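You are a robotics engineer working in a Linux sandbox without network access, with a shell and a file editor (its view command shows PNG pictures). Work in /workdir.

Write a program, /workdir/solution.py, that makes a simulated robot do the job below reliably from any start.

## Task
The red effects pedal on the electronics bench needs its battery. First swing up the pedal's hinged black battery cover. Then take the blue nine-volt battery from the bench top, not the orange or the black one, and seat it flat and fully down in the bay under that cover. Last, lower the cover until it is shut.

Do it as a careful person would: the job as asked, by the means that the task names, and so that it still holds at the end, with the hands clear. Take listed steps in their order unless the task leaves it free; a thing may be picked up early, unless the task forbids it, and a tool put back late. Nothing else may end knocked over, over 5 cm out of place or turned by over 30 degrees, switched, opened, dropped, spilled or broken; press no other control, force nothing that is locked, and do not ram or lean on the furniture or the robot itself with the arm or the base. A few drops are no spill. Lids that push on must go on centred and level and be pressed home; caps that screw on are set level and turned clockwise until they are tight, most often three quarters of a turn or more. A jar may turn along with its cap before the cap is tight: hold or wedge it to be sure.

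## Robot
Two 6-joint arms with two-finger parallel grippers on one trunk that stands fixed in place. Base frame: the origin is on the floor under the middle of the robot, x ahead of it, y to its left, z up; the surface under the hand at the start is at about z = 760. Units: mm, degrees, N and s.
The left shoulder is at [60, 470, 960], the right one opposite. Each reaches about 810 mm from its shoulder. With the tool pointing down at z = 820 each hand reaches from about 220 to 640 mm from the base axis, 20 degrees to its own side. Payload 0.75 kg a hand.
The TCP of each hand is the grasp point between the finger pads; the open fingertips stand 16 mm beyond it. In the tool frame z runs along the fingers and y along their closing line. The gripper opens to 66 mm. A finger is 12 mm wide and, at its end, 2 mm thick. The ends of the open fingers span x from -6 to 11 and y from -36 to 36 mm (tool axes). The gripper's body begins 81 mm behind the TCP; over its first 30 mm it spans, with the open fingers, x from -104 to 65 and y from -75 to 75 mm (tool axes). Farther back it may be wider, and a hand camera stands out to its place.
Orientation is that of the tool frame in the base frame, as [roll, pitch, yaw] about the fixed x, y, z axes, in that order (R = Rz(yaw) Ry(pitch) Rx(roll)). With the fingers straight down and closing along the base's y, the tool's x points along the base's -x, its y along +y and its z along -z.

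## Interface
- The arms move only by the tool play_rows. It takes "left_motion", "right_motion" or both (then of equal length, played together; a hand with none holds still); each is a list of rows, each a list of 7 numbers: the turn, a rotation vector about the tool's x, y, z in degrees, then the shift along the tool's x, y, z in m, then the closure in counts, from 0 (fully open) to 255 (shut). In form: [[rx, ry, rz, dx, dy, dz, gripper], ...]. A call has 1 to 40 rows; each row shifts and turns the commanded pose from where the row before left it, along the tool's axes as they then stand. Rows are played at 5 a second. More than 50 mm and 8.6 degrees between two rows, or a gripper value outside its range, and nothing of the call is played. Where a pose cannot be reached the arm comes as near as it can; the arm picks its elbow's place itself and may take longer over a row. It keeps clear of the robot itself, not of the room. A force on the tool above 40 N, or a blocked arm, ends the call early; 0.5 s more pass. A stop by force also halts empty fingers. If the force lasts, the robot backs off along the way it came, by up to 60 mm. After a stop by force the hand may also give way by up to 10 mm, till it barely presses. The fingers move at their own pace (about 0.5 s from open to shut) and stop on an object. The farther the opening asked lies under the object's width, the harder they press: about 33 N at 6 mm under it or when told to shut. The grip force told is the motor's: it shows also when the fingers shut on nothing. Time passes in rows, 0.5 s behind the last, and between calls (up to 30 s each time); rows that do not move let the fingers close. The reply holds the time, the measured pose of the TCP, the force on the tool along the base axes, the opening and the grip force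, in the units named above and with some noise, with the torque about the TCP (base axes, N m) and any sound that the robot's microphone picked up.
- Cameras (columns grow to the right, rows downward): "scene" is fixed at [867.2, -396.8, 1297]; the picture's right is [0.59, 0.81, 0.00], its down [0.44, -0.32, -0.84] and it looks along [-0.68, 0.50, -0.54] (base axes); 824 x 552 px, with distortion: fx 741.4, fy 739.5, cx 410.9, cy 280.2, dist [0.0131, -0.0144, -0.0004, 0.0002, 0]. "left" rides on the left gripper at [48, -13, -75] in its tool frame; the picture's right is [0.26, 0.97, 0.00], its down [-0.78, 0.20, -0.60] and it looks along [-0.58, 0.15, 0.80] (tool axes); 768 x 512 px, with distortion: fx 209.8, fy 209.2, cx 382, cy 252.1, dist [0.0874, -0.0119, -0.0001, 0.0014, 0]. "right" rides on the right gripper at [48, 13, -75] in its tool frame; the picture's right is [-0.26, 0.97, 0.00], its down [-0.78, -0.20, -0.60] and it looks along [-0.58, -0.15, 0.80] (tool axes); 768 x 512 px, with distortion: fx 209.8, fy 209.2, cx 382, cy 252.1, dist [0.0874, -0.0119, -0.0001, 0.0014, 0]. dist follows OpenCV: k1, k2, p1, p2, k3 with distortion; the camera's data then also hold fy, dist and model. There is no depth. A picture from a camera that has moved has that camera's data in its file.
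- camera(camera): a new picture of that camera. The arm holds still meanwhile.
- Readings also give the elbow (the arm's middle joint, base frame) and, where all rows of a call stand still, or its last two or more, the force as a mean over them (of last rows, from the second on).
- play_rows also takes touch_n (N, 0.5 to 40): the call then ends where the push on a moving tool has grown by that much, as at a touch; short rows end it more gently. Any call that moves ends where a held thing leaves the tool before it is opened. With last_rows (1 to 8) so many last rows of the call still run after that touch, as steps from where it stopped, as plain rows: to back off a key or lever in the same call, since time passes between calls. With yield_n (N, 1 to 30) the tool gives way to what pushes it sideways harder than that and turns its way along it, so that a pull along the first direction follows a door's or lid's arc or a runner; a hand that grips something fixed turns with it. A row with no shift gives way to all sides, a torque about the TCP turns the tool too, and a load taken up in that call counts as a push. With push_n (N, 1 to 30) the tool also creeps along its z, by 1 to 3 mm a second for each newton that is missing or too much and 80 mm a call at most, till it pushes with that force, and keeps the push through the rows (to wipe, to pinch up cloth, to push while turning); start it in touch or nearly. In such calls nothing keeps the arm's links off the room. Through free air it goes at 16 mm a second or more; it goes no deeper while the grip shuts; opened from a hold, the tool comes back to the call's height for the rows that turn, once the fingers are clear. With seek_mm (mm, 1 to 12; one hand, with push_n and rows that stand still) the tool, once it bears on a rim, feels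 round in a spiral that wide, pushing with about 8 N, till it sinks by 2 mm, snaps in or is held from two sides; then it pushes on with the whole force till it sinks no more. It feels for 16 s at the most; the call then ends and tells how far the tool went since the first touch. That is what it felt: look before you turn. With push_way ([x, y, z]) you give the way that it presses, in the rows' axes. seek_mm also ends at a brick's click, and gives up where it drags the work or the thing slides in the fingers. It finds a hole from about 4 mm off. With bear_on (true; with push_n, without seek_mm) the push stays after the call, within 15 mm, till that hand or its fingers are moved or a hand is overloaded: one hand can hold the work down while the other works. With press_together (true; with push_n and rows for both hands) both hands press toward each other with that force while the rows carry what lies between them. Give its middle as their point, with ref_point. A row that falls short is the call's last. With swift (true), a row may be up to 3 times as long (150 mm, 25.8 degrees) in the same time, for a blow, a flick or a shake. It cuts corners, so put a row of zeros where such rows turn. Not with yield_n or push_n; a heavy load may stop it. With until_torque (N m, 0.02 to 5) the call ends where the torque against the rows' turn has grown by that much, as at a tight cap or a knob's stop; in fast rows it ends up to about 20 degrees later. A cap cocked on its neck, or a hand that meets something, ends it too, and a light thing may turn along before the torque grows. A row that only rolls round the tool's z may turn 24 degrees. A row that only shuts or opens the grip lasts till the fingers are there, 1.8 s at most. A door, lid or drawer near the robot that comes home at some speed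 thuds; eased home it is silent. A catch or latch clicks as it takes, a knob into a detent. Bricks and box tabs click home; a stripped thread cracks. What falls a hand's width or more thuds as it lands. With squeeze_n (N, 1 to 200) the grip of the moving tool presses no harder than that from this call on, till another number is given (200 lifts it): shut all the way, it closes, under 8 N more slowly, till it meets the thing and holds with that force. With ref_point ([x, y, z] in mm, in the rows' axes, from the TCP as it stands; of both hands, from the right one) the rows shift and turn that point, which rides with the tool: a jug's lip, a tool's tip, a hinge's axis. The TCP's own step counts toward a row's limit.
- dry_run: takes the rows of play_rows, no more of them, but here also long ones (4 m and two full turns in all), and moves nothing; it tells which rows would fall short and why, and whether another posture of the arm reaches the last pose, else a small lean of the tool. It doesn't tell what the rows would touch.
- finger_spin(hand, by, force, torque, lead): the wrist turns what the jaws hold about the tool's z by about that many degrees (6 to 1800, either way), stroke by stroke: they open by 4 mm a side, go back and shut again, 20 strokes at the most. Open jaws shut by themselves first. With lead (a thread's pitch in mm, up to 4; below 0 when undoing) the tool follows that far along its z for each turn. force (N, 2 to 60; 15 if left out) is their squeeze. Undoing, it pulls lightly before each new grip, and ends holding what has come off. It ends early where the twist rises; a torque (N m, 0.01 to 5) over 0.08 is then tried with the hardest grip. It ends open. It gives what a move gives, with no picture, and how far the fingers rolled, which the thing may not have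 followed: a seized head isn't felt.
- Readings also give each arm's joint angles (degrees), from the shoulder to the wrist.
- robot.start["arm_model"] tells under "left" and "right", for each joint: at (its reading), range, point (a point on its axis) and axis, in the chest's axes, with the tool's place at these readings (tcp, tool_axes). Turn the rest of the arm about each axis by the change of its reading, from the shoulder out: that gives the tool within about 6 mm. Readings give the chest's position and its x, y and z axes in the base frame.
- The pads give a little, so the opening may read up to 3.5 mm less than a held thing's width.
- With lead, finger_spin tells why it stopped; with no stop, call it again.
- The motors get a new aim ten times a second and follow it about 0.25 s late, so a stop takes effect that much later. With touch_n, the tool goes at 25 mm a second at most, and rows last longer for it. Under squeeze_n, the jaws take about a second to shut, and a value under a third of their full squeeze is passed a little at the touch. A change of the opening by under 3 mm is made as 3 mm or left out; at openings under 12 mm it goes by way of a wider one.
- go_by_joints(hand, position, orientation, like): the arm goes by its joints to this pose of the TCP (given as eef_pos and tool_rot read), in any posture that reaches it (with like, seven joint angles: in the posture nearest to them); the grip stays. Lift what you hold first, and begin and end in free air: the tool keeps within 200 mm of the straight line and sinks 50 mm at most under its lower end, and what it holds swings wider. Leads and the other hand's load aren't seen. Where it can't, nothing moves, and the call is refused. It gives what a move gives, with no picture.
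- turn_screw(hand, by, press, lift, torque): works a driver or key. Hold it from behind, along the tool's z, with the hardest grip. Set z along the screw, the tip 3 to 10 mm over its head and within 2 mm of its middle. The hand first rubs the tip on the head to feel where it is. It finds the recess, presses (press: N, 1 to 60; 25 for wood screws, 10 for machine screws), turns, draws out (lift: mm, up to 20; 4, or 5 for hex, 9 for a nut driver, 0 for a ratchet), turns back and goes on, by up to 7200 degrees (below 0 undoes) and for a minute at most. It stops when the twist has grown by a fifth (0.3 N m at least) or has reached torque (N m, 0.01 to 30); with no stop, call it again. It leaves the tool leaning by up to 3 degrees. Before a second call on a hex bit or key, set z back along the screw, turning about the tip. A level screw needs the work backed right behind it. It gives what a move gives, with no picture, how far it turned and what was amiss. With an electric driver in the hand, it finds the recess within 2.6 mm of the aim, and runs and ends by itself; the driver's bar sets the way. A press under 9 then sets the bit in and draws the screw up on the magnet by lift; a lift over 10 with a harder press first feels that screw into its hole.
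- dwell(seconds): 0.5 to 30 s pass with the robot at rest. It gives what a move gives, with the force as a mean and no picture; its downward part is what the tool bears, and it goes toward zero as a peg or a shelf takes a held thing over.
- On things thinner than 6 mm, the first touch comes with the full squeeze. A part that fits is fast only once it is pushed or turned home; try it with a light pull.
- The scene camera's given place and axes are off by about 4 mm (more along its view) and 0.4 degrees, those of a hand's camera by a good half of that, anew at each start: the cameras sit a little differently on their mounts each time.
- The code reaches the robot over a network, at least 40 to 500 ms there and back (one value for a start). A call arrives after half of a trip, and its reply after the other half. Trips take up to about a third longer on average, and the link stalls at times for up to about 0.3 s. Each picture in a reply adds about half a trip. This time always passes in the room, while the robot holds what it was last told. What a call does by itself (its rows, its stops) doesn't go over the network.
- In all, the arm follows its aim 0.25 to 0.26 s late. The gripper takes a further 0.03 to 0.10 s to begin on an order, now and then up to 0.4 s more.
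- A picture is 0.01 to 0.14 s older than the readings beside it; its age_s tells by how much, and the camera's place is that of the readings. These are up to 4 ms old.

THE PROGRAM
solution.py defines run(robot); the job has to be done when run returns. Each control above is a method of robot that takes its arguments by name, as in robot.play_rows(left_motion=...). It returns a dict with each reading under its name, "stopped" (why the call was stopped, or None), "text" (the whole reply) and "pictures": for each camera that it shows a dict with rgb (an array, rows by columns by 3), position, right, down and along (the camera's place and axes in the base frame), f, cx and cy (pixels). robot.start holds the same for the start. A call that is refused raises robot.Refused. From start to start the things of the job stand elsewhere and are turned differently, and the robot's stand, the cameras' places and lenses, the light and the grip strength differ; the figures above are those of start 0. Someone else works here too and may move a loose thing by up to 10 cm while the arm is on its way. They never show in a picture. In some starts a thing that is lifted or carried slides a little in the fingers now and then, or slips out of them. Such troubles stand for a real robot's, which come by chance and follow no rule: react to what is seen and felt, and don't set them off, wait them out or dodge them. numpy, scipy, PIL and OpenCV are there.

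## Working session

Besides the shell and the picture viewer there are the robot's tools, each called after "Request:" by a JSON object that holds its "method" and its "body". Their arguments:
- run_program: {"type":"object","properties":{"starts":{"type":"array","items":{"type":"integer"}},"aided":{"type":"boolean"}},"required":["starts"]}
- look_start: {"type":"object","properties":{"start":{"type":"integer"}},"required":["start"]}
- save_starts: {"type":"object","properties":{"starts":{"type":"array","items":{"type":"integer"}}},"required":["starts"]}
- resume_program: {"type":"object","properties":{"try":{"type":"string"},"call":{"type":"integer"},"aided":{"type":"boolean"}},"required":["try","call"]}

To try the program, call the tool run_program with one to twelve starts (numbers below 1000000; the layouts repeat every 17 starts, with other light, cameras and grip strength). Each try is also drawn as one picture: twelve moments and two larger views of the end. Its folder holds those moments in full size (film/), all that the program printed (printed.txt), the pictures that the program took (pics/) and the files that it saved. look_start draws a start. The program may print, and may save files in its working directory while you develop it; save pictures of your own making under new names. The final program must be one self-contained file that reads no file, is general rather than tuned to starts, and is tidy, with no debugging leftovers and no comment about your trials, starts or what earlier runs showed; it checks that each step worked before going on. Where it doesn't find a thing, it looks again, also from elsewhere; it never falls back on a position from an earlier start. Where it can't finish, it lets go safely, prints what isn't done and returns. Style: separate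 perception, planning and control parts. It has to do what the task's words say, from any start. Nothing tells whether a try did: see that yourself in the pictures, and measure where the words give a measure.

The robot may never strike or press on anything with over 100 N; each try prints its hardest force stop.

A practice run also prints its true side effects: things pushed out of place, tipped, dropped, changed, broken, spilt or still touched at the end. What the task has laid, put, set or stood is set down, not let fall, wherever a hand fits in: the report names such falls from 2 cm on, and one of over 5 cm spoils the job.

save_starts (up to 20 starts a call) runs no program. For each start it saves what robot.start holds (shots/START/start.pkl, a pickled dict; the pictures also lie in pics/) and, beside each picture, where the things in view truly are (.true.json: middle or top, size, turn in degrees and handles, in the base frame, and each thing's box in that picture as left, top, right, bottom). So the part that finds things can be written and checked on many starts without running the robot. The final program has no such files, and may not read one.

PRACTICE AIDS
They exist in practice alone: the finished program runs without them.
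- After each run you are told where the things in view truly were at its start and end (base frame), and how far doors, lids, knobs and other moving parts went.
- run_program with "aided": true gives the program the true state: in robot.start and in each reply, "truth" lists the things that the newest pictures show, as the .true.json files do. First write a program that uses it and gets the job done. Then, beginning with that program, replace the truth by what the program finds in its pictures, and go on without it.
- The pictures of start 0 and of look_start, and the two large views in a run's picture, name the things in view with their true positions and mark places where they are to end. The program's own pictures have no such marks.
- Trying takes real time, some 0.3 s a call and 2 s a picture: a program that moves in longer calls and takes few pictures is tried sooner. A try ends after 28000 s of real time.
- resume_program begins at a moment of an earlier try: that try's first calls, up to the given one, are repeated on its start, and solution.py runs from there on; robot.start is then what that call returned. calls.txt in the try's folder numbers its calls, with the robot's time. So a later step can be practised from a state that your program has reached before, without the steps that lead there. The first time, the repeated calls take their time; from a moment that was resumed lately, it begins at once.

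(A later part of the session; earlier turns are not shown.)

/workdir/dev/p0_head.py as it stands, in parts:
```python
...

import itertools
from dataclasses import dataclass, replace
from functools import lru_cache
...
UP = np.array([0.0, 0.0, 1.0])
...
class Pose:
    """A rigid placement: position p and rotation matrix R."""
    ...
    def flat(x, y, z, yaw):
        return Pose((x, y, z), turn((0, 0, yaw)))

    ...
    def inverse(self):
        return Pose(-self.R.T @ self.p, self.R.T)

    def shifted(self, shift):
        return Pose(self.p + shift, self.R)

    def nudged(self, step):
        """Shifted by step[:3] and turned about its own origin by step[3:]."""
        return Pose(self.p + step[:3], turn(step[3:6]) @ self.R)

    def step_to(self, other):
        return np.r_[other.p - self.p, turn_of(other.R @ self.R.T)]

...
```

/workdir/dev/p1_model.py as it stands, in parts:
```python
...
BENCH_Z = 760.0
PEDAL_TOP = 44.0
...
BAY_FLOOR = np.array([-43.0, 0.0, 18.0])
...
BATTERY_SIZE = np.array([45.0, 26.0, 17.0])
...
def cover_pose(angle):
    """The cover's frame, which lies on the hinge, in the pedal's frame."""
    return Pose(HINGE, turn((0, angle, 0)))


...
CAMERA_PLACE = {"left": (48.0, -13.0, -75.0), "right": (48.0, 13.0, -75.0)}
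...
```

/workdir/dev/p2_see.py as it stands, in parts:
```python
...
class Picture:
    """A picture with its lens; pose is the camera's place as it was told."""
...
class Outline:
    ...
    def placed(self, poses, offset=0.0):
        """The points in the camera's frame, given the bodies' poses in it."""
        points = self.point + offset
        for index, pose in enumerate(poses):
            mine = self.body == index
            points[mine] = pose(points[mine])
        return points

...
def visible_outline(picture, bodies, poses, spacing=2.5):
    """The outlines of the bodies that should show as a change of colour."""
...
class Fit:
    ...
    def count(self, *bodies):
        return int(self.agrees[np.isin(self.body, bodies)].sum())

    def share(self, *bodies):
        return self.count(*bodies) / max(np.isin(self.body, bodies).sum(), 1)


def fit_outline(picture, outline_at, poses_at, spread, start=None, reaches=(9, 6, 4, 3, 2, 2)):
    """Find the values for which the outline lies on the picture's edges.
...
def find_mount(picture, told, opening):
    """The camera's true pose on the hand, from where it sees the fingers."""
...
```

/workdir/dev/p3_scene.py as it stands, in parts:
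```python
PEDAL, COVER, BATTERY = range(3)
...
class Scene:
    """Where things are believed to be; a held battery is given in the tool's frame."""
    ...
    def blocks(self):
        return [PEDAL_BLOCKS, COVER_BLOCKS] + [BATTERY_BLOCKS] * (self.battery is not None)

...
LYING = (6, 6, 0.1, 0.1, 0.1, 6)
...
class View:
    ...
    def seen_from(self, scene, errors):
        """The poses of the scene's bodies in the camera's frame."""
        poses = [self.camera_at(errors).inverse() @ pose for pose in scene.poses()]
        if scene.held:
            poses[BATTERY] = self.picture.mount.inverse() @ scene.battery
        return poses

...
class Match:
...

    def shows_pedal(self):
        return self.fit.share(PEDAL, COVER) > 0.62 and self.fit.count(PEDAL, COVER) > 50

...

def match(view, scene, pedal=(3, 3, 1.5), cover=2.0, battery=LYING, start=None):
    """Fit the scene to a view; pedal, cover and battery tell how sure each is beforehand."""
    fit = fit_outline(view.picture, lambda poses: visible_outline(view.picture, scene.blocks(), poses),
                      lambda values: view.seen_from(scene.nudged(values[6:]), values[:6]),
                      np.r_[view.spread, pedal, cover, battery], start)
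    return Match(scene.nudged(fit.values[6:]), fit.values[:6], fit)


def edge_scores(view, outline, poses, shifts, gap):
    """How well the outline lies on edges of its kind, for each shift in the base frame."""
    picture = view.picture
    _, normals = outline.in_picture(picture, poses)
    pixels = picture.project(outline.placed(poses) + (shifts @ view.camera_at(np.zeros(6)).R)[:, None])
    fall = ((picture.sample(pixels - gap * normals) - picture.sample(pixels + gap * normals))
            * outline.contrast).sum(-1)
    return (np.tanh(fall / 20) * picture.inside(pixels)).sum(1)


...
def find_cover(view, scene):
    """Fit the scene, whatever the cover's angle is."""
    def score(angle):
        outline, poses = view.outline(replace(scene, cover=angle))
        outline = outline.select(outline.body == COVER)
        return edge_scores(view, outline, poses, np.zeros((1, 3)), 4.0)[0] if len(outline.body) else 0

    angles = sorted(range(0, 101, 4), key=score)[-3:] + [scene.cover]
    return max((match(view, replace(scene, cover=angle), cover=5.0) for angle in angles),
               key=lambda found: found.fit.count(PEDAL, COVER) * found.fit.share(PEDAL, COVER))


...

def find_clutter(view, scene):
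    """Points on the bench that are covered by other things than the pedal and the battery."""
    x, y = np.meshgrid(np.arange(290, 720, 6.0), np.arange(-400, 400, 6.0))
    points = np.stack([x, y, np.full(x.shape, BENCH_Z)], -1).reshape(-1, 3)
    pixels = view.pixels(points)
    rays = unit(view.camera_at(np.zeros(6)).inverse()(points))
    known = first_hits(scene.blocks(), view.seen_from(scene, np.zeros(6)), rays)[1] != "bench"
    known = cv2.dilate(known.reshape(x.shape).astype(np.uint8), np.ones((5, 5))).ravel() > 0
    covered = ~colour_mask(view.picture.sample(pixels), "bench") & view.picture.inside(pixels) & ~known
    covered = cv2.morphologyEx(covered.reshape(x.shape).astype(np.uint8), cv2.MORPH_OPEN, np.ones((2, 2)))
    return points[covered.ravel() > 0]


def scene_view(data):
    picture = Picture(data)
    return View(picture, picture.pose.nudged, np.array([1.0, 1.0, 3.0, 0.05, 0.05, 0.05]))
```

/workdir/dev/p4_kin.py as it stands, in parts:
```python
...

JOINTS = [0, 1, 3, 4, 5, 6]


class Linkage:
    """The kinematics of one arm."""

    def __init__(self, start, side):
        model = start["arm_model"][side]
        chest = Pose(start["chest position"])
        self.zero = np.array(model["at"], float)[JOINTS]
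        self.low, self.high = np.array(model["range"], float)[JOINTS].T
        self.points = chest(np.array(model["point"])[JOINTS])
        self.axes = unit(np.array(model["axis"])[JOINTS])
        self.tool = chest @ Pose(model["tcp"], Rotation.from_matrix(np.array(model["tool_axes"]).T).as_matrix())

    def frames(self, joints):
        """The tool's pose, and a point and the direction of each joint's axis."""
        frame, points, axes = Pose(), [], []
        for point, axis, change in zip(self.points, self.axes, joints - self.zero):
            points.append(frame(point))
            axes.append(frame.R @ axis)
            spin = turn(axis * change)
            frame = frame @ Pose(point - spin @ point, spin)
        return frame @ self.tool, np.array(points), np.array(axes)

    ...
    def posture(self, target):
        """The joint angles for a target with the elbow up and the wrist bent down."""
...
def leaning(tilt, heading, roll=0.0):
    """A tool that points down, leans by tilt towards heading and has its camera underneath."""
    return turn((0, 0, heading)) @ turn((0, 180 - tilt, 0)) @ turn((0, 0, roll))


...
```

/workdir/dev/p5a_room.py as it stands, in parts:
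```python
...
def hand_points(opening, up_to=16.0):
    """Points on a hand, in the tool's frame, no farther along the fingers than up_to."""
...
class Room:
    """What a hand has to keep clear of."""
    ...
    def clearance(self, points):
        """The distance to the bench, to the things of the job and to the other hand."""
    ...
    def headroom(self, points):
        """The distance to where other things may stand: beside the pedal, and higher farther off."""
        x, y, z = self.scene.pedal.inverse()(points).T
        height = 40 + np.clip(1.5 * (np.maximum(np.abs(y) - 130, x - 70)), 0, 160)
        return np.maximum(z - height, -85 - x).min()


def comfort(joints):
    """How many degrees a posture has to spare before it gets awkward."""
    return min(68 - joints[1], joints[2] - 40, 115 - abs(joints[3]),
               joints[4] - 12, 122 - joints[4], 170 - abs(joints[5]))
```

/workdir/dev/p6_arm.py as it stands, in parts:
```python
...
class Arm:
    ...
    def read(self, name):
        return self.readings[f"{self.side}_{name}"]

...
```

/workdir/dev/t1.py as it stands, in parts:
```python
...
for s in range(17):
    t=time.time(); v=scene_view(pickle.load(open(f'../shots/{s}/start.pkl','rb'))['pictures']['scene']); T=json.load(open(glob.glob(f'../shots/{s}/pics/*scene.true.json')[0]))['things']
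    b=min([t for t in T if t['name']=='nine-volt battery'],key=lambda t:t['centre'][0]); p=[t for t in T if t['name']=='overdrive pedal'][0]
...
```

Request:
{"method": "run_program", "body": {"starts": [9]}}

```text
start 9: the program ran to its end; ended at 1 s after 3 calls; force stops 0; side effects: none; picture: runs/010_start9/film.png
truly, at the start (base frame, mm): overdrive battery cover middle [571.0, 0.0, 802.0], turned to -0.0 degrees (shut 0.0, open 100.0); nine-volt battery middle [493.0, 30.0, 768.0], turned 138.0 degrees; overdrive battery bay top [577.0, 0.0, 778.0], turned -90.0 degrees; pick punch lever middle [605.0, -270.0, 903.0], turned to -0.0 degrees (shut 0.0, open 50.0); celluloid strip middle [620.0, -135.0, 762.0], turned -84.0 degrees; celluloid strip middle [620.0, -135.0, 761.0], turned -90.0 degrees; overdrive footswitch middle [634.0, 0.0, 810.0], slid to -0.0 (shut 0.0, open 3.0); overdrive level knob middle [666.0, -22.0, 813.0], turned to 135.0 degrees (shut 0.0, open 270.0); overdrive pedal middle [620.0, 0.0, 782.0], turned -90.0 degrees; battery tester load button middle [564.0, 210.0, 792.0], slid to -0.0 (shut 0.0, open 3.0); overdrive drive knob middle [666.0, 22.0, 813.0], turned to 67.5 degrees (shut 0.0, open 270.0); metronome pendulum middle [594.0, -452.0, 884.0], turned to 0.0 degrees (shut -30.0, open 30.0); metronome tempo weight middle [591.0, -451.0, 873.0], slid to -0.0 (shut 0.0, open 80.0); metronome catch middle [579.0, -411.0, 780.0], turned to -0.0 degrees (shut 0.0, open 48.0); battery tester middle [600.0, 210.0, 779.0], turned -90.0 degrees; nine-volt battery middle [635.0, 110.0, 768.0], turned -82.0 degrees
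truly, at the end (base frame, mm): overdrive battery cover middle [571.0, 0.0, 802.0], turned to -0.0 degrees (shut 0.0, open 100.0); nine-volt battery middle [493.0, 30.0, 768.0], turned 138.0 degrees; overdrive battery bay top [577.0, 0.0, 778.0], turned -90.0 degrees; pick punch lever middle [605.0, -270.0, 903.0], turned to -0.0 degrees (shut 0.0, open 50.0); celluloid strip middle [620.0, -135.0, 762.0], turned -84.0 degrees; celluloid strip middle [620.0, -135.0, 761.0], turned -90.0 degrees; overdrive footswitch middle [634.0, 0.0, 810.0], slid to -0.0 (shut 0.0, open 3.0); overdrive level knob middle [666.0, -22.0, 813.0], turned to 135.0 degrees (shut 0.0, open 270.0); overdrive pedal middle [620.0, 0.0, 782.0], turned -90.0 degrees; battery tester load button middle [564.0, 210.0, 792.0], slid to -0.0 (shut 0.0, open 3.0); overdrive drive knob middle [666.0, 22.0, 813.0], turned to 67.5 degrees (shut 0.0, open 270.0); metronome pendulum middle [594.0, -452.0, 884.0], turned to 0.0 degrees (shut -30.0, open 30.0); metronome tempo weight middle [591.0, -451.0, 873.0], slid to -0.0 (shut 0.0, open 80.0); metronome catch middle [579.0, -411.0, 780.0], turned to -0.0 degrees (shut 0.0, open 48.0); battery tester middle [600.0, 210.0, 779.0], turned -90.0 degrees; nine-volt battery middle [635.0, 110.0, 768.0], turned -82.0 degrees
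truly, parts that move: overdrive battery cover turns from 0 (shut) to 100 (open) degrees: -0 at the start, -0 to -0 on the way, -0 at the end; pick punch lever turns from 0 (shut) to 50 (open) degrees: -0 at the start, -0 to -0 on the way, -0 at the end; overdrive footswitch slides from 0 (shut) to 3 (open) mm: -0 at the start, -0 to -0 on the way, -0 at the end; overdrive level knob turns from 0 (shut) to 270 (open) degrees: 135 at the start, 135 to 135 on the way, 135 at the end; battery tester load button slides from 0 (shut) to 3 (open) mm: -0 at the start, -0 to -0 on the way, -0 at the end; overdrive drive knob turns from 0 (shut) to 270 (open) degrees: 67.5 at the start, 67.5 to 67.5 on the way, 67.5 at the end; metronome pendulum turns from -30 (shut) to 30 (open) degrees: 0 at the start, 0 to 0 on the way, 0 at the end; metronome tempo weight slides from 0 (shut) to 80 (open) mm: -0 at the start, -0 to -0 on the way, -0 at the end
right hand would fall short: row 16, 17, 18, 19, 20, 21, 22, 23, 24, 25, 26, 27, 28, 29, 30, 31, 32, 33, 34, 35 (row 16: joint 2 at its end (1 is at the shoulder); short by 4.0 mm and 0.0 degrees; no clear posture reaches the last pose from here)
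[(1, 66), (2, 52), (3, 51), (4, 50), (5, 49), (6, 48), (7, 47), (8, 46), (9, 44), (10, 43), (11, 42), (12, 41), (13, 39), (14, 38), (15, 36), (16, 35), (17, 33), (18, 31), (19, 29)]
right hand would fall short: row 13, 14, 15, 16, 17, 18, 19, 20, 21, 22, 23, 24, 25, 26, 27, 28, 29, 30, 31, 32, 33, 34, 35 (row 13: joint 2 at its end (1 is at the shoulder); short by 5.0 mm and 0.0 degrees; no clear posture reaches the last pose from here)
[(1, 62), (2, 45), (3, 44), (4, 43), (5, 41), (6, 40), (7, 39), (8, 37), (9, 36), (10, 34), (11, 32), (12, 30), (13, 28)]
right hand would fall short: row 26, 27, 28, 29, 30, 31, 32, 33, 34, 35 (row 26: joint 2 at its end (1 is at the shoulder); short by 4.0 mm and 0.0 degrees; no clear posture reaches the last pose from here)
[(1, 69), (2, 55), (3, 54), (4, 54), (5, 53), (6, 52), (7, 51), (8, 50), (9, 49), (10, 48), (11, 47), (12, 46), (13, 45), (14, 43), (15, 42), (16, 41), (17, 39), (18, 38), (19, 37), (20, 35), (21, 33), (22, 31), (23, 29)]
```

```bash
cd /workdir/dev; cat > t2.py <<'E'
for f in ('p0_head','p1_model','p2_see','p3_scene','p4_kin','p5a_room','dbg'): exec(open(f+'.py').read())
st=pickle.load(open('../shots/0/start.pkl','rb')); L={s:Linkage(st,s) for s in ('left','right')}
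K=L['right']; print(K.low,K.high,K.points)
for x in np.r_[570:590:3]: print(x,K.posture(Pose((x,0,797),leaning(55,0))))
P=Pose.flat(620,0,760,0)
for h in (0,3):
  for t in (45,50,55,60,65):
    T=P@placed(leaning(t,h),BAY_FLOOR+(0,0,13),(5,0,11)); print(h,t,K.posture(T),round(Room(Scene(P,97)).clearance(T(hand_points(45,-10))),1), T(hand_points(45))[:,2].min())
for s in range(17):
    a=pickle.load(open(f'../shots/{s}/start.pkl','rb')); print(s,a['chest position'],np.array(a['arm_model']['right']['point'])[[0,1]].ravel(),end=' | ')
E
python3 t2.py
```

```text
[-175. -104.    2. -175. -105. -175.] [175.  70. 178. 175. 126. 175.] [[  60.1 -470.   911.9]
 [  60.1 -470.   960. ]
 [ 166.9 -401.2 1238.2]
 [ 333.9 -293.6 1215.2]
 [ 417.4 -239.8 1203.7]
 [ 416.3 -240.4 1099. ]]
570 [ 53.62  68.9   40.75 -60.2   49.43  86.52]
573 [ 53.38  69.56  39.4  -59.67  49.58  85.58]
576 [ 53.14  70.25  37.97 -59.11  49.77  84.6 ]
579 [ 52.91  70.98  36.46 -58.52  49.98  83.58]
582 [ 52.68  71.77  34.85 -57.9   50.23  82.51]
585 [ 52.45  72.61  33.11 -57.24  50.52  81.38]
588 [ 52.22  73.55  31.19 -56.53  50.87  80.16]
0 45 [ 51.68  72.02  28.04 -41.79  56.29  68.18] 4.4 783.9289321881345
0 50 [ 52.65  69.52  35.74 -50.67  51.88  77.09] 3.0 783.9558397359724
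0 55 [ 53.55  68.53  40.63 -59.83  49.62  85.92] 2.6 784.0363575967998
0 60 [ 54.36  68.45  43.92 -68.92  48.94  94.49] 2.8 779.5384757729337
0 65 [ 55.09  69.05  46.02 -77.57  49.53 102.43] 2.4 770.8536119787976
3 45 [ 51.21  68.9   34.39 -42.22  51.62  67.72] 3.3 783.9289321881345
3 50 [ 52.14  66.98  40.92 -51.64  47.6   77.02] 2.0 783.9558397359724
3 55 [ 53.01  66.2   45.44 -61.55  45.51  86.64] 0.8 784.0363575967998
3 60 [ 53.79  66.21  48.6  -71.46  45.03  96.11] 0.8 779.5384757729337
3 65 [ 54.49  66.84  50.69 -80.81  45.91 104.88] 0.8 770.8536119787976
0 [0.1, -0.0, 960.0] [  60.  -470.   -48.1   60.  -470.     0. ] | 1 [0.0, -0.0, 960.0] [  60. -470.  -48.   60. -470.    0.] | 2 [-0.0, -0.1, 960.1] [  60.  -470.   -48.1   60.  -470.     0. ] | 3 [-0.0, -0.0, 959.8] [  60.  -470.   -48.1   60.  -470.     0. ] | 4 [-0.1, 0.1, 960.0] [  60.  -470.   -48.1   60.  -470.     0. ] | 5 [-0.1, 0.0, 960.0] [  60.  -470.   -48.1   60.  -470.     0. ] | 6 [0.2, 0.2, 960.0] [  60.  -470.   -48.1   60.  -470.     0. ] | 7 [0.1, 0.0, 960.0] [  60.  -470.   -48.1   60.  -470.     0. ] | 8 [-0.0, 0.1, 959.9] [  60. -470.  -48.   60. -470.    0.] | 9 [0.1, -0.1, 960.2] [  60.  -470.   -48.1   60.  -470.     0. ] | 10 [-0.0, 0.1, 960.1] [  60.  -470.   -48.1   60.  -470.     0. ] | 11 [0.0, 0.1, 960.0] [  60. -470.  -48.   60. -470.    0.] | 12 [0.1, 0.1, 960.0] [  60.  -470.   -48.1   60.  -470.     0. ] | 13 [-0.1, -0.0, 960.0] [  60. -470.  -48.   60. -470.    0.] | 14 [0.1, -0.1, 960.1] [  60.  -470.   -48.1   60.  -470.     0. ] | 15 [-0.2, -0.0, 959.9] [  60.  -470.   -48.1   60.  -470.     0. ] | 16 [0.2, -0.1, 959.8] [  60.  -470.   -48.1   60.  -470.     0. ] | 
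```

```bash
cd /workdir/dev; cat > t2.py <<'E'
for f in ('p0_head','p1_model','p2_see','p3_scene','p4_kin','p5a_room','dbg'): exec(open(f+'.py').read())
for s in range(0,17,2):
    a=pickle.load(open(f'../shots/{s}/start.pkl','rb'))
    for side in ('left','right'):
        T=Pose(a[side+'_eef_pos'],Rotation.from_euler('xyz',a[side+'_tool_rot'],degrees=True).as_matrix()); p=Picture(a['pictures'][side]); told=T.inverse()@p.pose
        m,sh=find_mount(p,Pose(CAMERA_PLACE[side],told.R),a[side+'_opening']); m2,sh2=find_mount(p,told,a[side+'_opening'])
        print(s,side,told.p,m.p,round(sh,2),m.step_to(m2),round(sh2,2))
print(a.keys())
E
python3 t2.py; cat ../runs/006_start10/calls.txt | head -20
```

```text
0 left [ 47.45 -12.35 -74.6 ] [ 47.65 -13.83 -75.62] 1.0 [-0.    0.01  0.01  0.    0.    0.  ] 1.0
0 right [ 48.28  12.88 -76.17] [ 47.36  11.98 -72.89] 0.97 [ 0.   -0.01 -0.02 -0.    0.01 -0.  ] 0.97
2 left [ 47.48 -12.54 -74.46] [ 49.34 -13.03 -74.58] 0.99 [ 0.    0.01  0.01  0.01 -0.    0.  ] 0.99
2 right [ 48.53  12.93 -76.38] [ 47.63  13.51 -74.79] 0.98 [-0.   -0.01 -0.04 -0.01  0.01 -0.  ] 0.98
4 left [ 47.37 -12.57 -74.91] [ 46.32 -12.37 -71.36] 0.95 [-0.01  0.01  0.    0.    0.01  0.  ] 0.95
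4 right [ 47.01  12.95 -75.97] [ 48.81  11.66 -75.78] 0.96 [-0.02 -0.   -0.03 -0.    0.02 -0.  ] 0.96
6 left [ 47.63 -12.77 -74.95] [ 45.86 -14.13 -73.92] 1.0 [-0.  0. -0.  0.  0.  0.] 1.0
6 right [ 47.38  11.75 -76.24] [ 49.37  13.57 -73.27] 0.99 [-0.01 -0.03 -0.04 -0.01  0.01 -0.01] 1.0
8 left [ 47.93 -12.8  -74.62] [ 48.5  -12.46 -76.41] 0.98 [ 0.    0.01  0.01  0.   -0.    0.  ] 0.98
8 right [ 47.26  11.61 -75.86] [ 47.99  12.44 -73.66] 0.98 [-0.01 -0.02 -0.02 -0.01  0.01 -0.01] 0.98
10 left [ 47.33 -12.83 -74.7 ] [ 46.7  -10.03 -76.18] 0.97 [-0.01 -0.    0.01 -0.    0.   -0.  ] 0.97
10 right [ 47.94  13.33 -76.59] [ 48.01  14.19 -75.32] 0.98 [-0.01  0.   -0.03 -0.    0.01  0.  ] 0.98
12 left [ 47.83 -12.3  -74.82] [ 48.03 -11.6  -73.43] 0.99 [0.   0.01 0.   0.01 0.   0.  ] 0.99
12 right [ 48.71  12.52 -76.27] [ 47.17  15.86 -74.16] 0.95 [ 0.01 -0.02 -0.03 -0.01  0.   -0.01] 0.95
14 left [ 47.73 -12.9  -74.83] [ 47.71 -15.96 -75.17] 1.0 [-0.  0.  0.  0.  0. -0.] 1.0
14 right [ 47.14  13.25 -76.09] [ 45.97  13.11 -71.6 ] 1.0 [-0.01  0.   -0.02 -0.    0.01  0.  ] 1.0
16 left [ 48.  -12.2 -74.9] [ 50.42 -16.31 -73.08] 0.97 [ 0.    0.02 -0.    0.01 -0.    0.01] 0.97
16 right [ 47.81  11.48 -76.53] [ 44.82  13.85 -74.56] 1.0 [-0.01 -0.03 -0.05 -0.02  0.01 -0.01] 1.0
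dict_keys(['stopped', 'text', 'time', 'left_eef_pos', 'left_tool_rot', 'left_contact_force', 'left_wrist_torque', 'left_opening', 'left_grasp_force', 'left_joint angles', 'left_elbow', 'right_eef_pos', 'right_tool_rot', 'right_contact_force', 'right_wrist_torque', 'right_opening', 'right_grasp_force', 'right_joint angles', 'right_elbow', 'chest position', 'chest axes', 'pictures', 'arm_model'])
1 4.2 s play_rows
2 6.2 s play_rows
3 7.6 s play_rows
4 7.8 s camera
5 11.3 s play_rows
6 11.4 s camera
7 13.1 s play_rows
8 13.2 s camera
9 15.1 s play_rows
10 15.2 s camera
11 16.5 s play_rows
12 16.7 s camera
13 18.0 s play_rows
14 18.1 s camera
15 19.9 s play_rows
16 20.0 s camera
17 21.9 s play_rows
18 22.0 s camera
19 24.1 s play_rows
20 24.3 s camera
```

```bash
cd /workdir/dev; mkdir -p old; cp p?*.py old/
python3 - <<'E'
s=open('p1_model.py').read()
import re
s=re.sub(r'CAMERA_PLACE = .*\n','',s)
open('p1_model.py','w').write(s)
s=open('p0_head.py').read()
s=s.replace("import itertools\n","import copy\nimport itertools\n")
open('p0_head.py','w').write(s)

s=open('p3_scene.py').read()
a=s.index('def find_clutter'); b=s.index('def scene_view')
s=s[:a]+s[b:]
s=s.replace('''    def shows_pedal(self):''','''    def merit(self):
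        return self.fit.count(PEDAL, COVER, BATTERY) * self.fit.share(PEDAL, COVER, BATTERY)

    def shows_pedal(self):''')
a=s.index('def match('); b=s.index('def edge_scores')
s=s[:a]+'''def match(view, scene, pedal=(3, 3, 1.5), cover=2.0, battery=LYING, guesses=1):
    """Fit the scene to a view; pedal, cover and battery tell how sure each is beforehand.

    While the fit is poor it is begun again from other first guesses.
    """
    spread = np.r_[view.spread, pedal, cover, battery]
    starts = np.random.default_rng(0).normal(size=(guesses, len(spread))) * spread
    starts[0] = 0
    best = None
    for start in starts:
        fit = fit_outline(view.picture, lambda poses: visible_outline(view.picture, scene.blocks(), poses),
                          lambda values: view.seen_from(scene.nudged(values[6:]), values[:6]), spread, start)
        found = Match(scene.nudged(fit.values[6:]), fit.values[:6], fit)
        best = max(best or found, found, key=Match.merit)
        if best.fit.share(PEDAL, COVER, BATTERY) > 0.88:
            break
    return best


'''+s[b:]
s=s.replace('''               key=lambda found: found.fit.count(PEDAL, COVER) * found.fit.share(PEDAL, COVER))''','''               key=Match.merit)''')
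open('p3_scene.py','w').write(s)

s=open('p4_kin.py').read()
s=s.replace('''    def frames(self, joints):''','''    def corrected(self, errors):
        """The same arm, with each joint turned farther than it reads by its error."""
        other = copy.copy(self)
        other.zero = self.zero - errors
        return other

    def frames(self, joints):''')
open('p4_kin.py','w').write(s)
E
cat > p5b_plan.py <<'E'
def strain(linkage, room, poses, opening, up_to=16.0):
    """How poorly some poses suit an arm; infinite if one is out of reach or in collision."""
    worst = 0.0
    for pose in poses:
        joints = linkage.posture(pose)
        if joints is None or comfort(joints) <= 0:
            return np.inf
        points = pose(hand_points(opening, up_to))
        clearance = room.clearance(points)
        if clearance <= 0.3:
            return np.inf
        worst = max(worst, 40 / (comfort(joints) + 1) + 20 / (clearance + 2) + 0.15 * max(0, -room.headroom(points)))
    return worst


def cheapest(options, what):
    """The best of some (cost, choice) pairs."""
    cost, choice = min(options, key=lambda option: option[0], default=(np.inf, None))
    if not np.isfinite(cost):
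        raise Trouble(f"there is no way to {what}")
    return choice


def route(linkage, room, joints, target, opening):
    """Joint angles from here to a target, by way of a raised arm where something is in between."""
    end = linkage.posture(target)
    if end is None:
        raise Trouble("a place is out of reach")

    def gap(posture):
        points = linkage.pose(posture)(hand_points(opening))
        return min(room.clearance(points), room.headroom(points) + 10)

    def between(*postures):
        return [step for a, b in zip(postures, postures[1:])
                for step in np.linspace(a, b, int(np.abs(b - a).max() / 4) + 2)[1:] if np.abs(b - a).max() > 0]

    best, first, last = None, gap(joints), gap(end)
    for shoulder, elbow in ((0, 0), (4, 2), (8, 8), (12, 8), (16, 16), (25, 22), (35, 35)):
        lift = np.array([0, -shoulder, elbow, 0, 0, 0])
        path = between(joints, joints + lift, end + lift, end) or [end]
        places = np.array([linkage.pose(posture).p for posture in [joints] + path])
        wanted = np.minimum(first + 0.15 * np.linalg.norm(places - places[0], axis=1),
                            last + 0.15 * np.linalg.norm(places - places[-1], axis=1))[1:]
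        spare = min(gap(posture) - min(want - 3, 22) for posture, want in zip(path, wanted))
        if spare >= 0:
            return path
        best = max(best or (spare, path), (spare, path), key=lambda option: option[0])
    return best[1]


def outwards(side):
    return 1 if side == "left" else -1


def rest_pose(side):
    return Pose((300, 270 * outwards(side), 1000), leaning(0, -20 * outwards(side)))


def lookout_pose(side, scene):
    """In front of the pedal and well above it."""
    return scene.pedal @ Pose((-135, 0, 125), leaning(38, -15 * outwards(side)))


@dataclass
class Stance:
    """How one hand leans for a step at the pedal."""

    side: str
    tilt: float
    heading: float = 0.0

    def at(self, scene, point, on_tool):
        return scene.pedal @ placed(leaning(self.tilt, self.heading), point, on_tool)

    def on_tab(self, scene, angle, back=0.0):
        """With the cover's tab between the fingertips."""
        return self.at(scene, cover_pose(angle)((-72, 0, -3)) - (back, 0, 0), (-1.5, 0, 8))

    def on_pedal(self, scene, above=0.0):
        """With shut fingers on the pedal's top, between the hinge and the controls."""
        return self.at(scene, (2, 23 * outwards(self.side), PEDAL_TOP + above), (10, 0, 16))

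    def under_cover(self, scene, angle):
        """With the fingertips against the cover's inner face."""
        return self.at(scene, cover_pose(angle)((-np.interp(angle, (30, 90), (62, 57)), 0, -2.5)), (0, 0, 16))

    def behind_cover(self, scene, angle):
        """With shut fingers against the cover's outer face, from the side."""
        across = np.interp(angle, (10, 70), (18, 28)) * outwards(self.side)
        return self.at(scene, cover_pose(angle)((-55, across, 0.3)), (10, 0, 16))


def plan_freeing(linkages, scene):
    """The stances of the hand that pulls the tab and of the one that holds the pedal down."""
    options = []
    for opener, holder in itertools.permutations(linkages):
        cost, pull = min(((strain(linkages[opener], Room(scene), poses, 48, -20.0) + 0.05 * stance.tilt, stance)
                          for stance in (Stance(opener, tilt) for tilt in (45, 50, 55))
                          for poses in [[stance.on_tab(scene, 0), stance.on_tab(scene, AJAR)]]),
                         key=lambda option: option[0])
        if not np.isfinite(cost):
            continue
        room = Room(scene, np.vstack([pull.on_tab(scene, angle)(hand_points(48)) for angle in (0, AJAR)]))
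        for tilt, heading in itertools.product(range(46, 67, 4), range(45, 91, 5)):
            hold = Stance(holder, tilt, -heading * outwards(holder))
            effort = strain(linkages[holder], room, [hold.on_pedal(scene)], 0, -12.0)
            if np.isfinite(effort):
                shoulder = linkages[holder].posture(hold.on_pedal(scene))[1]
                options.append((cost + effort + max(0, shoulder - 60), (pull, hold)))
    return cheapest(options, "open the cover")


def plan_raising(linkages, scene):
    """The stance that pushes the freed cover right up."""
    return cheapest(((strain(linkages[side], Room(replace(scene, cover=UPRIGHT)),
                             [stance.under_cover(scene, UPRIGHT)], 0, -15.0)
                      + strain(linkages[side], Room(replace(scene, cover=UPRIGHT)), [stance.under_cover(scene, AJAR)], 0)
                      + 0.04 * heading + 0.1 * abs(tilt - 60), stance)
                     for side, tilt, heading in itertools.product(linkages, (55, 60, 65), (0, 10, 20, 25))
                     for stance in [Stance(side, tilt, -heading * outwards(side))]), "raise the cover")


def plan_shutting(linkages, scene):
    """The stance that reaches behind the cover and lowers it."""
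    options = []
    for side, tilt, heading in itertools.product(linkages, range(45, 66, 5), range(50, 81, 5)):
        stance = Stance(side, tilt, -heading * outwards(side))
        shut = stance.behind_cover(scene, 0)
        cost = (strain(linkages[side], Room(scene), [stance.behind_cover(scene, scene.cover + BEHIND)], 0)
                + strain(linkages[side], Room(replace(scene, cover=0.0)), [shut], 0, -12.0))
        if np.isfinite(cost):
            options.append((cost + max(0, linkages[side].posture(shut)[1] - 60), stance))
    return cheapest(options, "shut the cover")


def levelled(battery):
    """A battery's pose, turned the least that lays it on a broad face."""
    return Pose.flat(*battery.p, battery.yaw)


def in_bay(scene, skew=0.0):
    """The pose of a seated battery, with its terminals towards the contacts."""
    return scene.pedal @ Pose.flat(*(BAY_FLOOR + UP * BATTERY_SIZE[2] / 2), skew - 90)


def is_seated(scene):
    battery = scene.pedal.inverse() @ scene.battery
    off = np.abs(battery.p - BAY_FLOOR - UP * BATTERY_SIZE[2] / 2)
    return (off < (4.5, 6, 2.5)).all() and battery.tilt < 7 and abs(np.cos(np.radians(battery.yaw))) < 0.3


@dataclass
class Grasp:
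    """A hold on the battery; quarter counts turns from its terminals to the hand's heading."""

    side: str
    quarter: int
    tilt: float

    @property
    def width(self):
        return BATTERY_SIZE[0 if self.quarter % 2 else 1]

    @property
    def opening(self):
        return self.width + 14

    def on(self, battery, above=0.0):
        return levelled(battery) @ placed(leaning(self.tilt, 90 * self.quarter),
                                          UP * (4.5 + above), (5 - 2 * np.sin(np.radians(self.tilt)) * 0, 0, 11))

    def strain(self, linkages, scene, battery):
        return strain(linkages[self.side], Room(replace(scene, battery=None)),
                      [self.on(battery), self.on(battery, HOVER)], self.width + 6)


def seating_grasps(linkages, scene):
    """The grasps that can set the battery into the bay: (strain, grasp, skew)."""
    found = []
    for side, tilt in itertools.product(linkages, range(25, 61, 5)):
        grasp = Grasp(side, 1, tilt)
        cost, skew = min((strain(linkages[side], Room(replace(scene, battery=None)),
                                 [grasp.on(in_bay(scene, skew), above) for above in (0, 20)], 45, -45.0)
                          + 2 * abs(skew) + 0.1 * tilt, skew) for skew in np.array([0, -1.5, -3]) * outwards(side))
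        if np.isfinite(cost):
            found.append((cost, grasp, skew))
    return found


def plan_transfer(linkages, scene):
    """The next grasp, and either the skew in the bay or a pose on the bench to regrasp from."""
    seatings = seating_grasps(linkages, scene)

    def seating_from(battery):
        return min(((cost + grasp.strain(linkages, scene, battery), (grasp, skew)) for cost, grasp, skew in seatings),
                   key=lambda option: option[0], default=(np.inf, None))

    options = [seating_from(scene.battery)]
    easiest = min((cost for cost, _, _ in seatings), default=np.inf)
    if options[0][0] > easiest + REGRASP_COST:
        grasps = [Grasp(*choice) for choice in itertools.product(linkages, range(4), range(5, 46, 10))]
        picks = sorted(((grasp.strain(linkages, scene, scene.battery), grasp) for grasp in grasps),
                       key=lambda option: option[0])[:12]
        for x, y, yaw in itertools.product((-135, -185), (-50, 0, 50), range(-150, -29, 30)):
            stage = scene.pedal @ Pose.flat(x, y, BATTERY_SIZE[2] / 2, yaw)
            onward = seating_from(stage)[0] + REGRASP_COST + 0.01 * np.linalg.norm(stage.p - scene.battery.p)
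            for cost, grasp in picks:
                if cost + onward < min(option[0] for option in options):
                    options.append((max(cost, grasp.strain(linkages, scene, stage)) + onward, (grasp, stage)))
    return cheapest(options, "take the battery")


def carrying_way(scene, start, goal):
    """Low poses for the battery that lead round the pedal's front, from start to over goal."""
    front = scene.pedal.inverse()(start.p)
    lifted = levelled(start).shifted(UP * max(CARRY - (start.p[2] - BENCH_Z - BATTERY_SIZE[2] / 2), 17))
    return [lifted, lifted.shifted(scene.pedal.R[:, 0] * min(0, GATE - front[0])), goal]
E
sed -i 's/(5 - 2 \* np.sin(np.radians(self.tilt)) \* 0, 0, 11)/(5, 0, 11)/' p5b_plan.py
python3 - <<'E'
s=open('/workdir/dev/p5a_room.py').read()
s=s.replace('''    return min(68 - joints[1], joints[2] - 40, 115''','''    return min(2 * (69.3 - joints[1]), joints[2] - 30, 115''')
open('/workdir/dev/p5a_room.py','w').write(s)
s=open('/workdir/dev/p4_kin.py').read()
s=s.replace('''JOINTS = [0, 1, 3, 4, 5, 6]
''','''JOINTS = [0, 1, 3, 4, 5, 6]
AJAR = 30.0          # cover angle up to which the tab is pulled
UPRIGHT = 95.0       # cover angle for putting the battery in
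BEHIND = 25.0        # degrees by which a finger starts behind the cover
HOVER = 26.0         # height of the last look before a grasp
CARRY = 24.0         # height at which the battery is carried
GATE = -120.0        # x, in the pedal's frame, from which the battery goes in
REGRASP_COST = 9.0


class Trouble(Exception):
    """A step cannot be done."""
''')
open('/workdir/dev/p4_kin.py','w').write(s)
E
cat > t3.py <<'E'
for f in ('p0_head','p1_model','p2_see','p3_scene','p4_kin','p5a_room','p5b_plan','dbg'): exec(open(f+'.py').read())
import time
st=pickle.load(open('../shots/0/start.pkl','rb')); L={s:Linkage(st,s) for s in ('left','right')}
for c in ((570,-100),(570,-50),(570,0),(620,0),(620,-50),(520,0)):
    S=Scene(Pose.flat(*c,760,0)); t=time.time()
    pull,hold=plan_freeing(L,S); print(c,pull,hold,L[hold.side].posture(hold.on_pedal(S)),round(time.time()-t,1))
    print('   ',plan_raising(L,S)); S.cover=97; z=plan_shutting(L,S); print('   ',z,L[z.side].posture(z.behind_cover(S,0)),Room(S).clearance(z.behind_cover(S,122)(hand_points(0))))
    print('   ',[(round(c,1),g.side[0],g.tilt,float(k)) for c,g,k in seating_grasps(L,S)])
for s in range(17):
    T=json.load(open(glob.glob(f'../shots/{s}/pics/*scene.true.json')[0]))['things']
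    b=min([t for t in T if t['name']=='nine-volt battery'],key=lambda t:t['centre'][0]); p=[t for t in T if t['name']=='overdrive pedal'][0]
    S=Scene(Pose.flat(*p['centre'][:2],760,0),97,Pose.flat(*b['centre'][:2],768.5,b['yaw'])); t=time.time()
    g,d=plan_transfer(L,S); print(s,b['centre'][:2],b['yaw'],g,round(g.strain(L,S,S.battery),1),d if not isinstance(d,Pose) else (d.p[:2],round(d.yaw),plan_transfer(L,replace(S,battery=d))),round(time.time()-t,1))
E
python3 t3.py
```

```text
(570, -100) Stance(side='right', tilt=45, heading=0.0) Stance(side='left', tilt=66, heading=-65) [ 40.84  65.63  49.78  88.34  21.95 -98.61] 0.1
    Stance(side='right', tilt=60, heading=0)
    Stance(side='right', tilt=50, heading=80) [  25.22   39.83   92.65   74.26   40.53 -112.04] 6.80622686448499
    [(np.float64(4.2), 'r', 25, -0.0), (np.float64(4.8), 'r', 30, -0.0), (np.float64(5.5), 'r', 35, -0.0), (np.float64(6.1), 'r', 40, -0.0), (np.float64(6.7), 'r', 45, -0.0), (np.float64(7.2), 'r', 50, -0.0), (np.float64(7.6), 'r', 55, -0.0), (np.float64(8.7), 'r', 60, -0.0)]
(570, -50) Stance(side='left', tilt=50, heading=0.0) Stance(side='right', tilt=46, heading=80) [ 27.31  53.51  62.06  52.48  46.13 -84.49] 0.5
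    Stance(side='right', tilt=60, heading=0)
    Stance(side='right', tilt=50, heading=80) [  30.6    43.24   85.6    72.02   37.68 -104.64] 6.806226864485001
    [(np.float64(4.9), 'r', 25, -0.0), (np.float64(5.0), 'r', 30, -0.0), (np.float64(5.3), 'r', 35, -0.0), (np.float64(5.8), 'r', 40, -0.0), (np.float64(6.4), 'r', 45, -0.0), (np.float64(6.9), 'r', 50, -0.0), (np.float64(7.4), 'r', 55, -0.0), (np.float64(8.2), 'r', 60, -0.0)]
(570, 0) Stance(side='right', tilt=45, heading=0.0) Stance(side='left', tilt=50, heading=-80) [ 30.96  58.76  53.64  55.07  44.83 -82.02] 0.5
    Stance(side='right', tilt=60, heading=0)
    Stance(side='left', tilt=50, heading=-80) [ 35.43  47.59  76.64  67.24  35.62 -95.11] 6.806226864485001
    [(np.float64(16.0), 'l', 30, -1.5), (np.float64(7.6), 'l', 35, 0.0), (np.float64(7.1), 'l', 40, 0.0), (np.float64(7.3), 'l', 45, 0.0), (np.float64(7.8), 'l', 50, 0.0), (np.float64(8.4), 'l', 55, 0.0), (np.float64(9.3), 'l', 60, 0.0), (np.float64(15.9), 'r', 30, 1.5), (np.float64(7.6), 'r', 35, -0.0), (np.float64(7.1), 'r', 40, -0.0), (np.float64(7.3), 'r', 45, -0.0), (np.float64(7.8), 'r', 50, -0.0), (np.float64(8.4), 'r', 55, -0.0), (np.float64(9.3), 'r', 60, -0.0)]
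(620, 0) Stance(side='right', tilt=45, heading=0.0) Stance(side='left', tilt=66, heading=-65) [  29.52   61.52   58.46   91.98   32.02 -108.58] 0.3
    Stance(side='right', tilt=60, heading=10)
    Stance(side='left', tilt=60, heading=-70) [  33.13   51.95   74.5    90.93   31.29 -111.72] 4.2094036126752
    [(np.float64(33.4), 'l', 45, -3.0), (np.float64(18.8), 'l', 50, -3.0), (np.float64(17.2), 'l', 55, -1.5), (np.float64(17.9), 'l', 60, -1.5), (np.float64(33.3), 'r', 45, 3.0), (np.float64(18.8), 'r', 50, 3.0), (np.float64(17.2), 'r', 55, 1.5), (np.float64(17.8), 'r', 60, 1.5)]
(620, -50) Stance(side='right', tilt=45, heading=0.0) Stance(side='left', tilt=66, heading=-65) [ 33.84  68.4   43.98  80.45  28.63 -93.04] 0.1
    Stance(side='right', tilt=60, heading=0)
    Stance(side='right', tilt=55, heading=75) [  27.83   48.91   77.27   77.34   37.99 -105.9 ] 5.534233017077311
    [(np.float64(9.5), 'r', 30, -0.0), (np.float64(6.6), 'r', 35, -0.0), (np.float64(6.6), 'r', 40, -0.0), (np.float64(6.9), 'r', 45, -0.0), (np.float64(7.4), 'r', 50, -0.0), (np.float64(7.9), 'r', 55, -0.0), (np.float64(8.7), 'r', 60, -0.0)]
(520, 0) Stance(side='left', tilt=45, heading=0.0) Stance(side='right', tilt=46, heading=85) [ 33.7   51.92  65.28  53.65  44.16 -85.27] 0.5
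    Stance(side='right', tilt=60, heading=0)
    Stance(side='right', tilt=45, heading=80) [ 40.03  41.27  86.38  63.19  30.58 -90.31] 6.452910729292885
    [(np.float64(5.3), 'l', 25, 0.0), (np.float64(5.2), 'l', 30, 0.0), (np.float64(5.5), 'l', 35, 0.0), (np.float64(5.9), 'l', 40, 0.0), (np.float64(6.4), 'l', 45, 0.0), (np.float64(7.0), 'l', 50, 0.0), (np.float64(7.6), 'l', 55, 0.0), (np.float64(8.4), 'l', 60, 0.0), (np.float64(5.3), 'r', 25, -0.0), (np.float64(5.2), 'r', 30, -0.0), (np.float64(5.5), 'r', 35, -0.0), (np.float64(5.9), 'r', 40, -0.0), (np.float64(6.4), 'r', 45, -0.0), (np.float64(7.0), 'r', 50, -0.0), (np.float64(7.6), 'r', 55, -0.0), (np.float64(8.4), 'r', 60, -0.0)]
0 [526.0, 37.0] -115.0 Grasp(side='left', quarter=1, tilt=25) 8.8 (array([435.,   0.]), -90, (Grasp(side='right', quarter=1, tilt=25), np.float64(-0.0))) 1.2
1 [458.0, -113.0] -72.0 Grasp(side='right', quarter=1, tilt=25) 4.6 -0.0 0.1
2 [431.0, 139.0] 1.0 Grasp(side='left', quarter=1, tilt=25) 4.0 (array([385.,   0.]), -90, (Grasp(side='right', quarter=1, tilt=25), np.float64(-0.0))) 1.3
3 [440.0, 220.0] 146.0 Grasp(side='left', quarter=1, tilt=35) 13.6 0.0 1.7
4 [448.0, -92.0] 179.0 Grasp(side='right', quarter=2, tilt=5) 3.1 (array([ 435., -100.]), -120, (Grasp(side='right', quarter=1, tilt=25), np.float64(-0.0))) 1.4
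5 [458.0, 15.0] -73.0 Grasp(side='right', quarter=1, tilt=40) 4.2 -0.0 0.2
6 [446.0, 28.0] 62.0 Grasp(side='left', quarter=3, tilt=5) 4.2 (array([385.,   0.]), -90, (Grasp(side='right', quarter=1, tilt=25), np.float64(-0.0))) 1.2
7 [416.0, -35.0] 127.0 Grasp(side='right', quarter=3, tilt=5) 3.3 (array([385., -50.]), -120, (Grasp(side='right', quarter=1, tilt=25), np.float64(-0.0))) 1.3
8 [428.0, 110.0] -47.0 Grasp(side='right', quarter=1, tilt=35) 5.0 -0.0 0.2
9 [493.0, 30.0] 138.0 Grasp(side='right', quarter=3, tilt=25) 4.6 (array([435., -50.]), -120, (Grasp(side='left', quarter=1, tilt=55), np.float64(-1.5))) 1.0
10 [419.0, 75.0] 129.0 Grasp(side='left', quarter=1, tilt=5) 3.1 (array([385.,   0.]), -90, (Grasp(side='right', quarter=1, tilt=25), np.float64(-0.0))) 1.4
11 [411.0, 34.0] 163.0 Grasp(side='right', quarter=3, tilt=25) 3.8 (array([385., -50.]), -120, (Grasp(side='right', quarter=1, tilt=25), np.float64(-0.0))) 1.4
12 [427.0, 39.0] 42.0 Grasp(side='left', quarter=0, tilt=15) 4.1 (array([385., -50.]), -90, (Grasp(side='right', quarter=1, tilt=25), np.float64(-0.0))) 1.4
13 [454.0, 26.0] -29.0 Grasp(side='right', quarter=1, tilt=25) 4.0 -0.0 0.2
14 [402.0, -14.0] 157.0 Grasp(side='right', quarter=3, tilt=15) 3.4 (array([385., -50.]), -120, (Grasp(side='right', quarter=1, tilt=25), np.float64(-0.0))) 1.3
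15 [463.0, 15.0] -40.0 Grasp(side='right', quarter=1, tilt=25) 4.8 -0.0 0.1
16 [381.0, 110.0] -124.0 Grasp(side='left', quarter=0, tilt=15) 3.2 (array([385.,   0.]), -90, (Grasp(side='right', quarter=1, tilt=25), np.float64(-0.0))) 1.3
```

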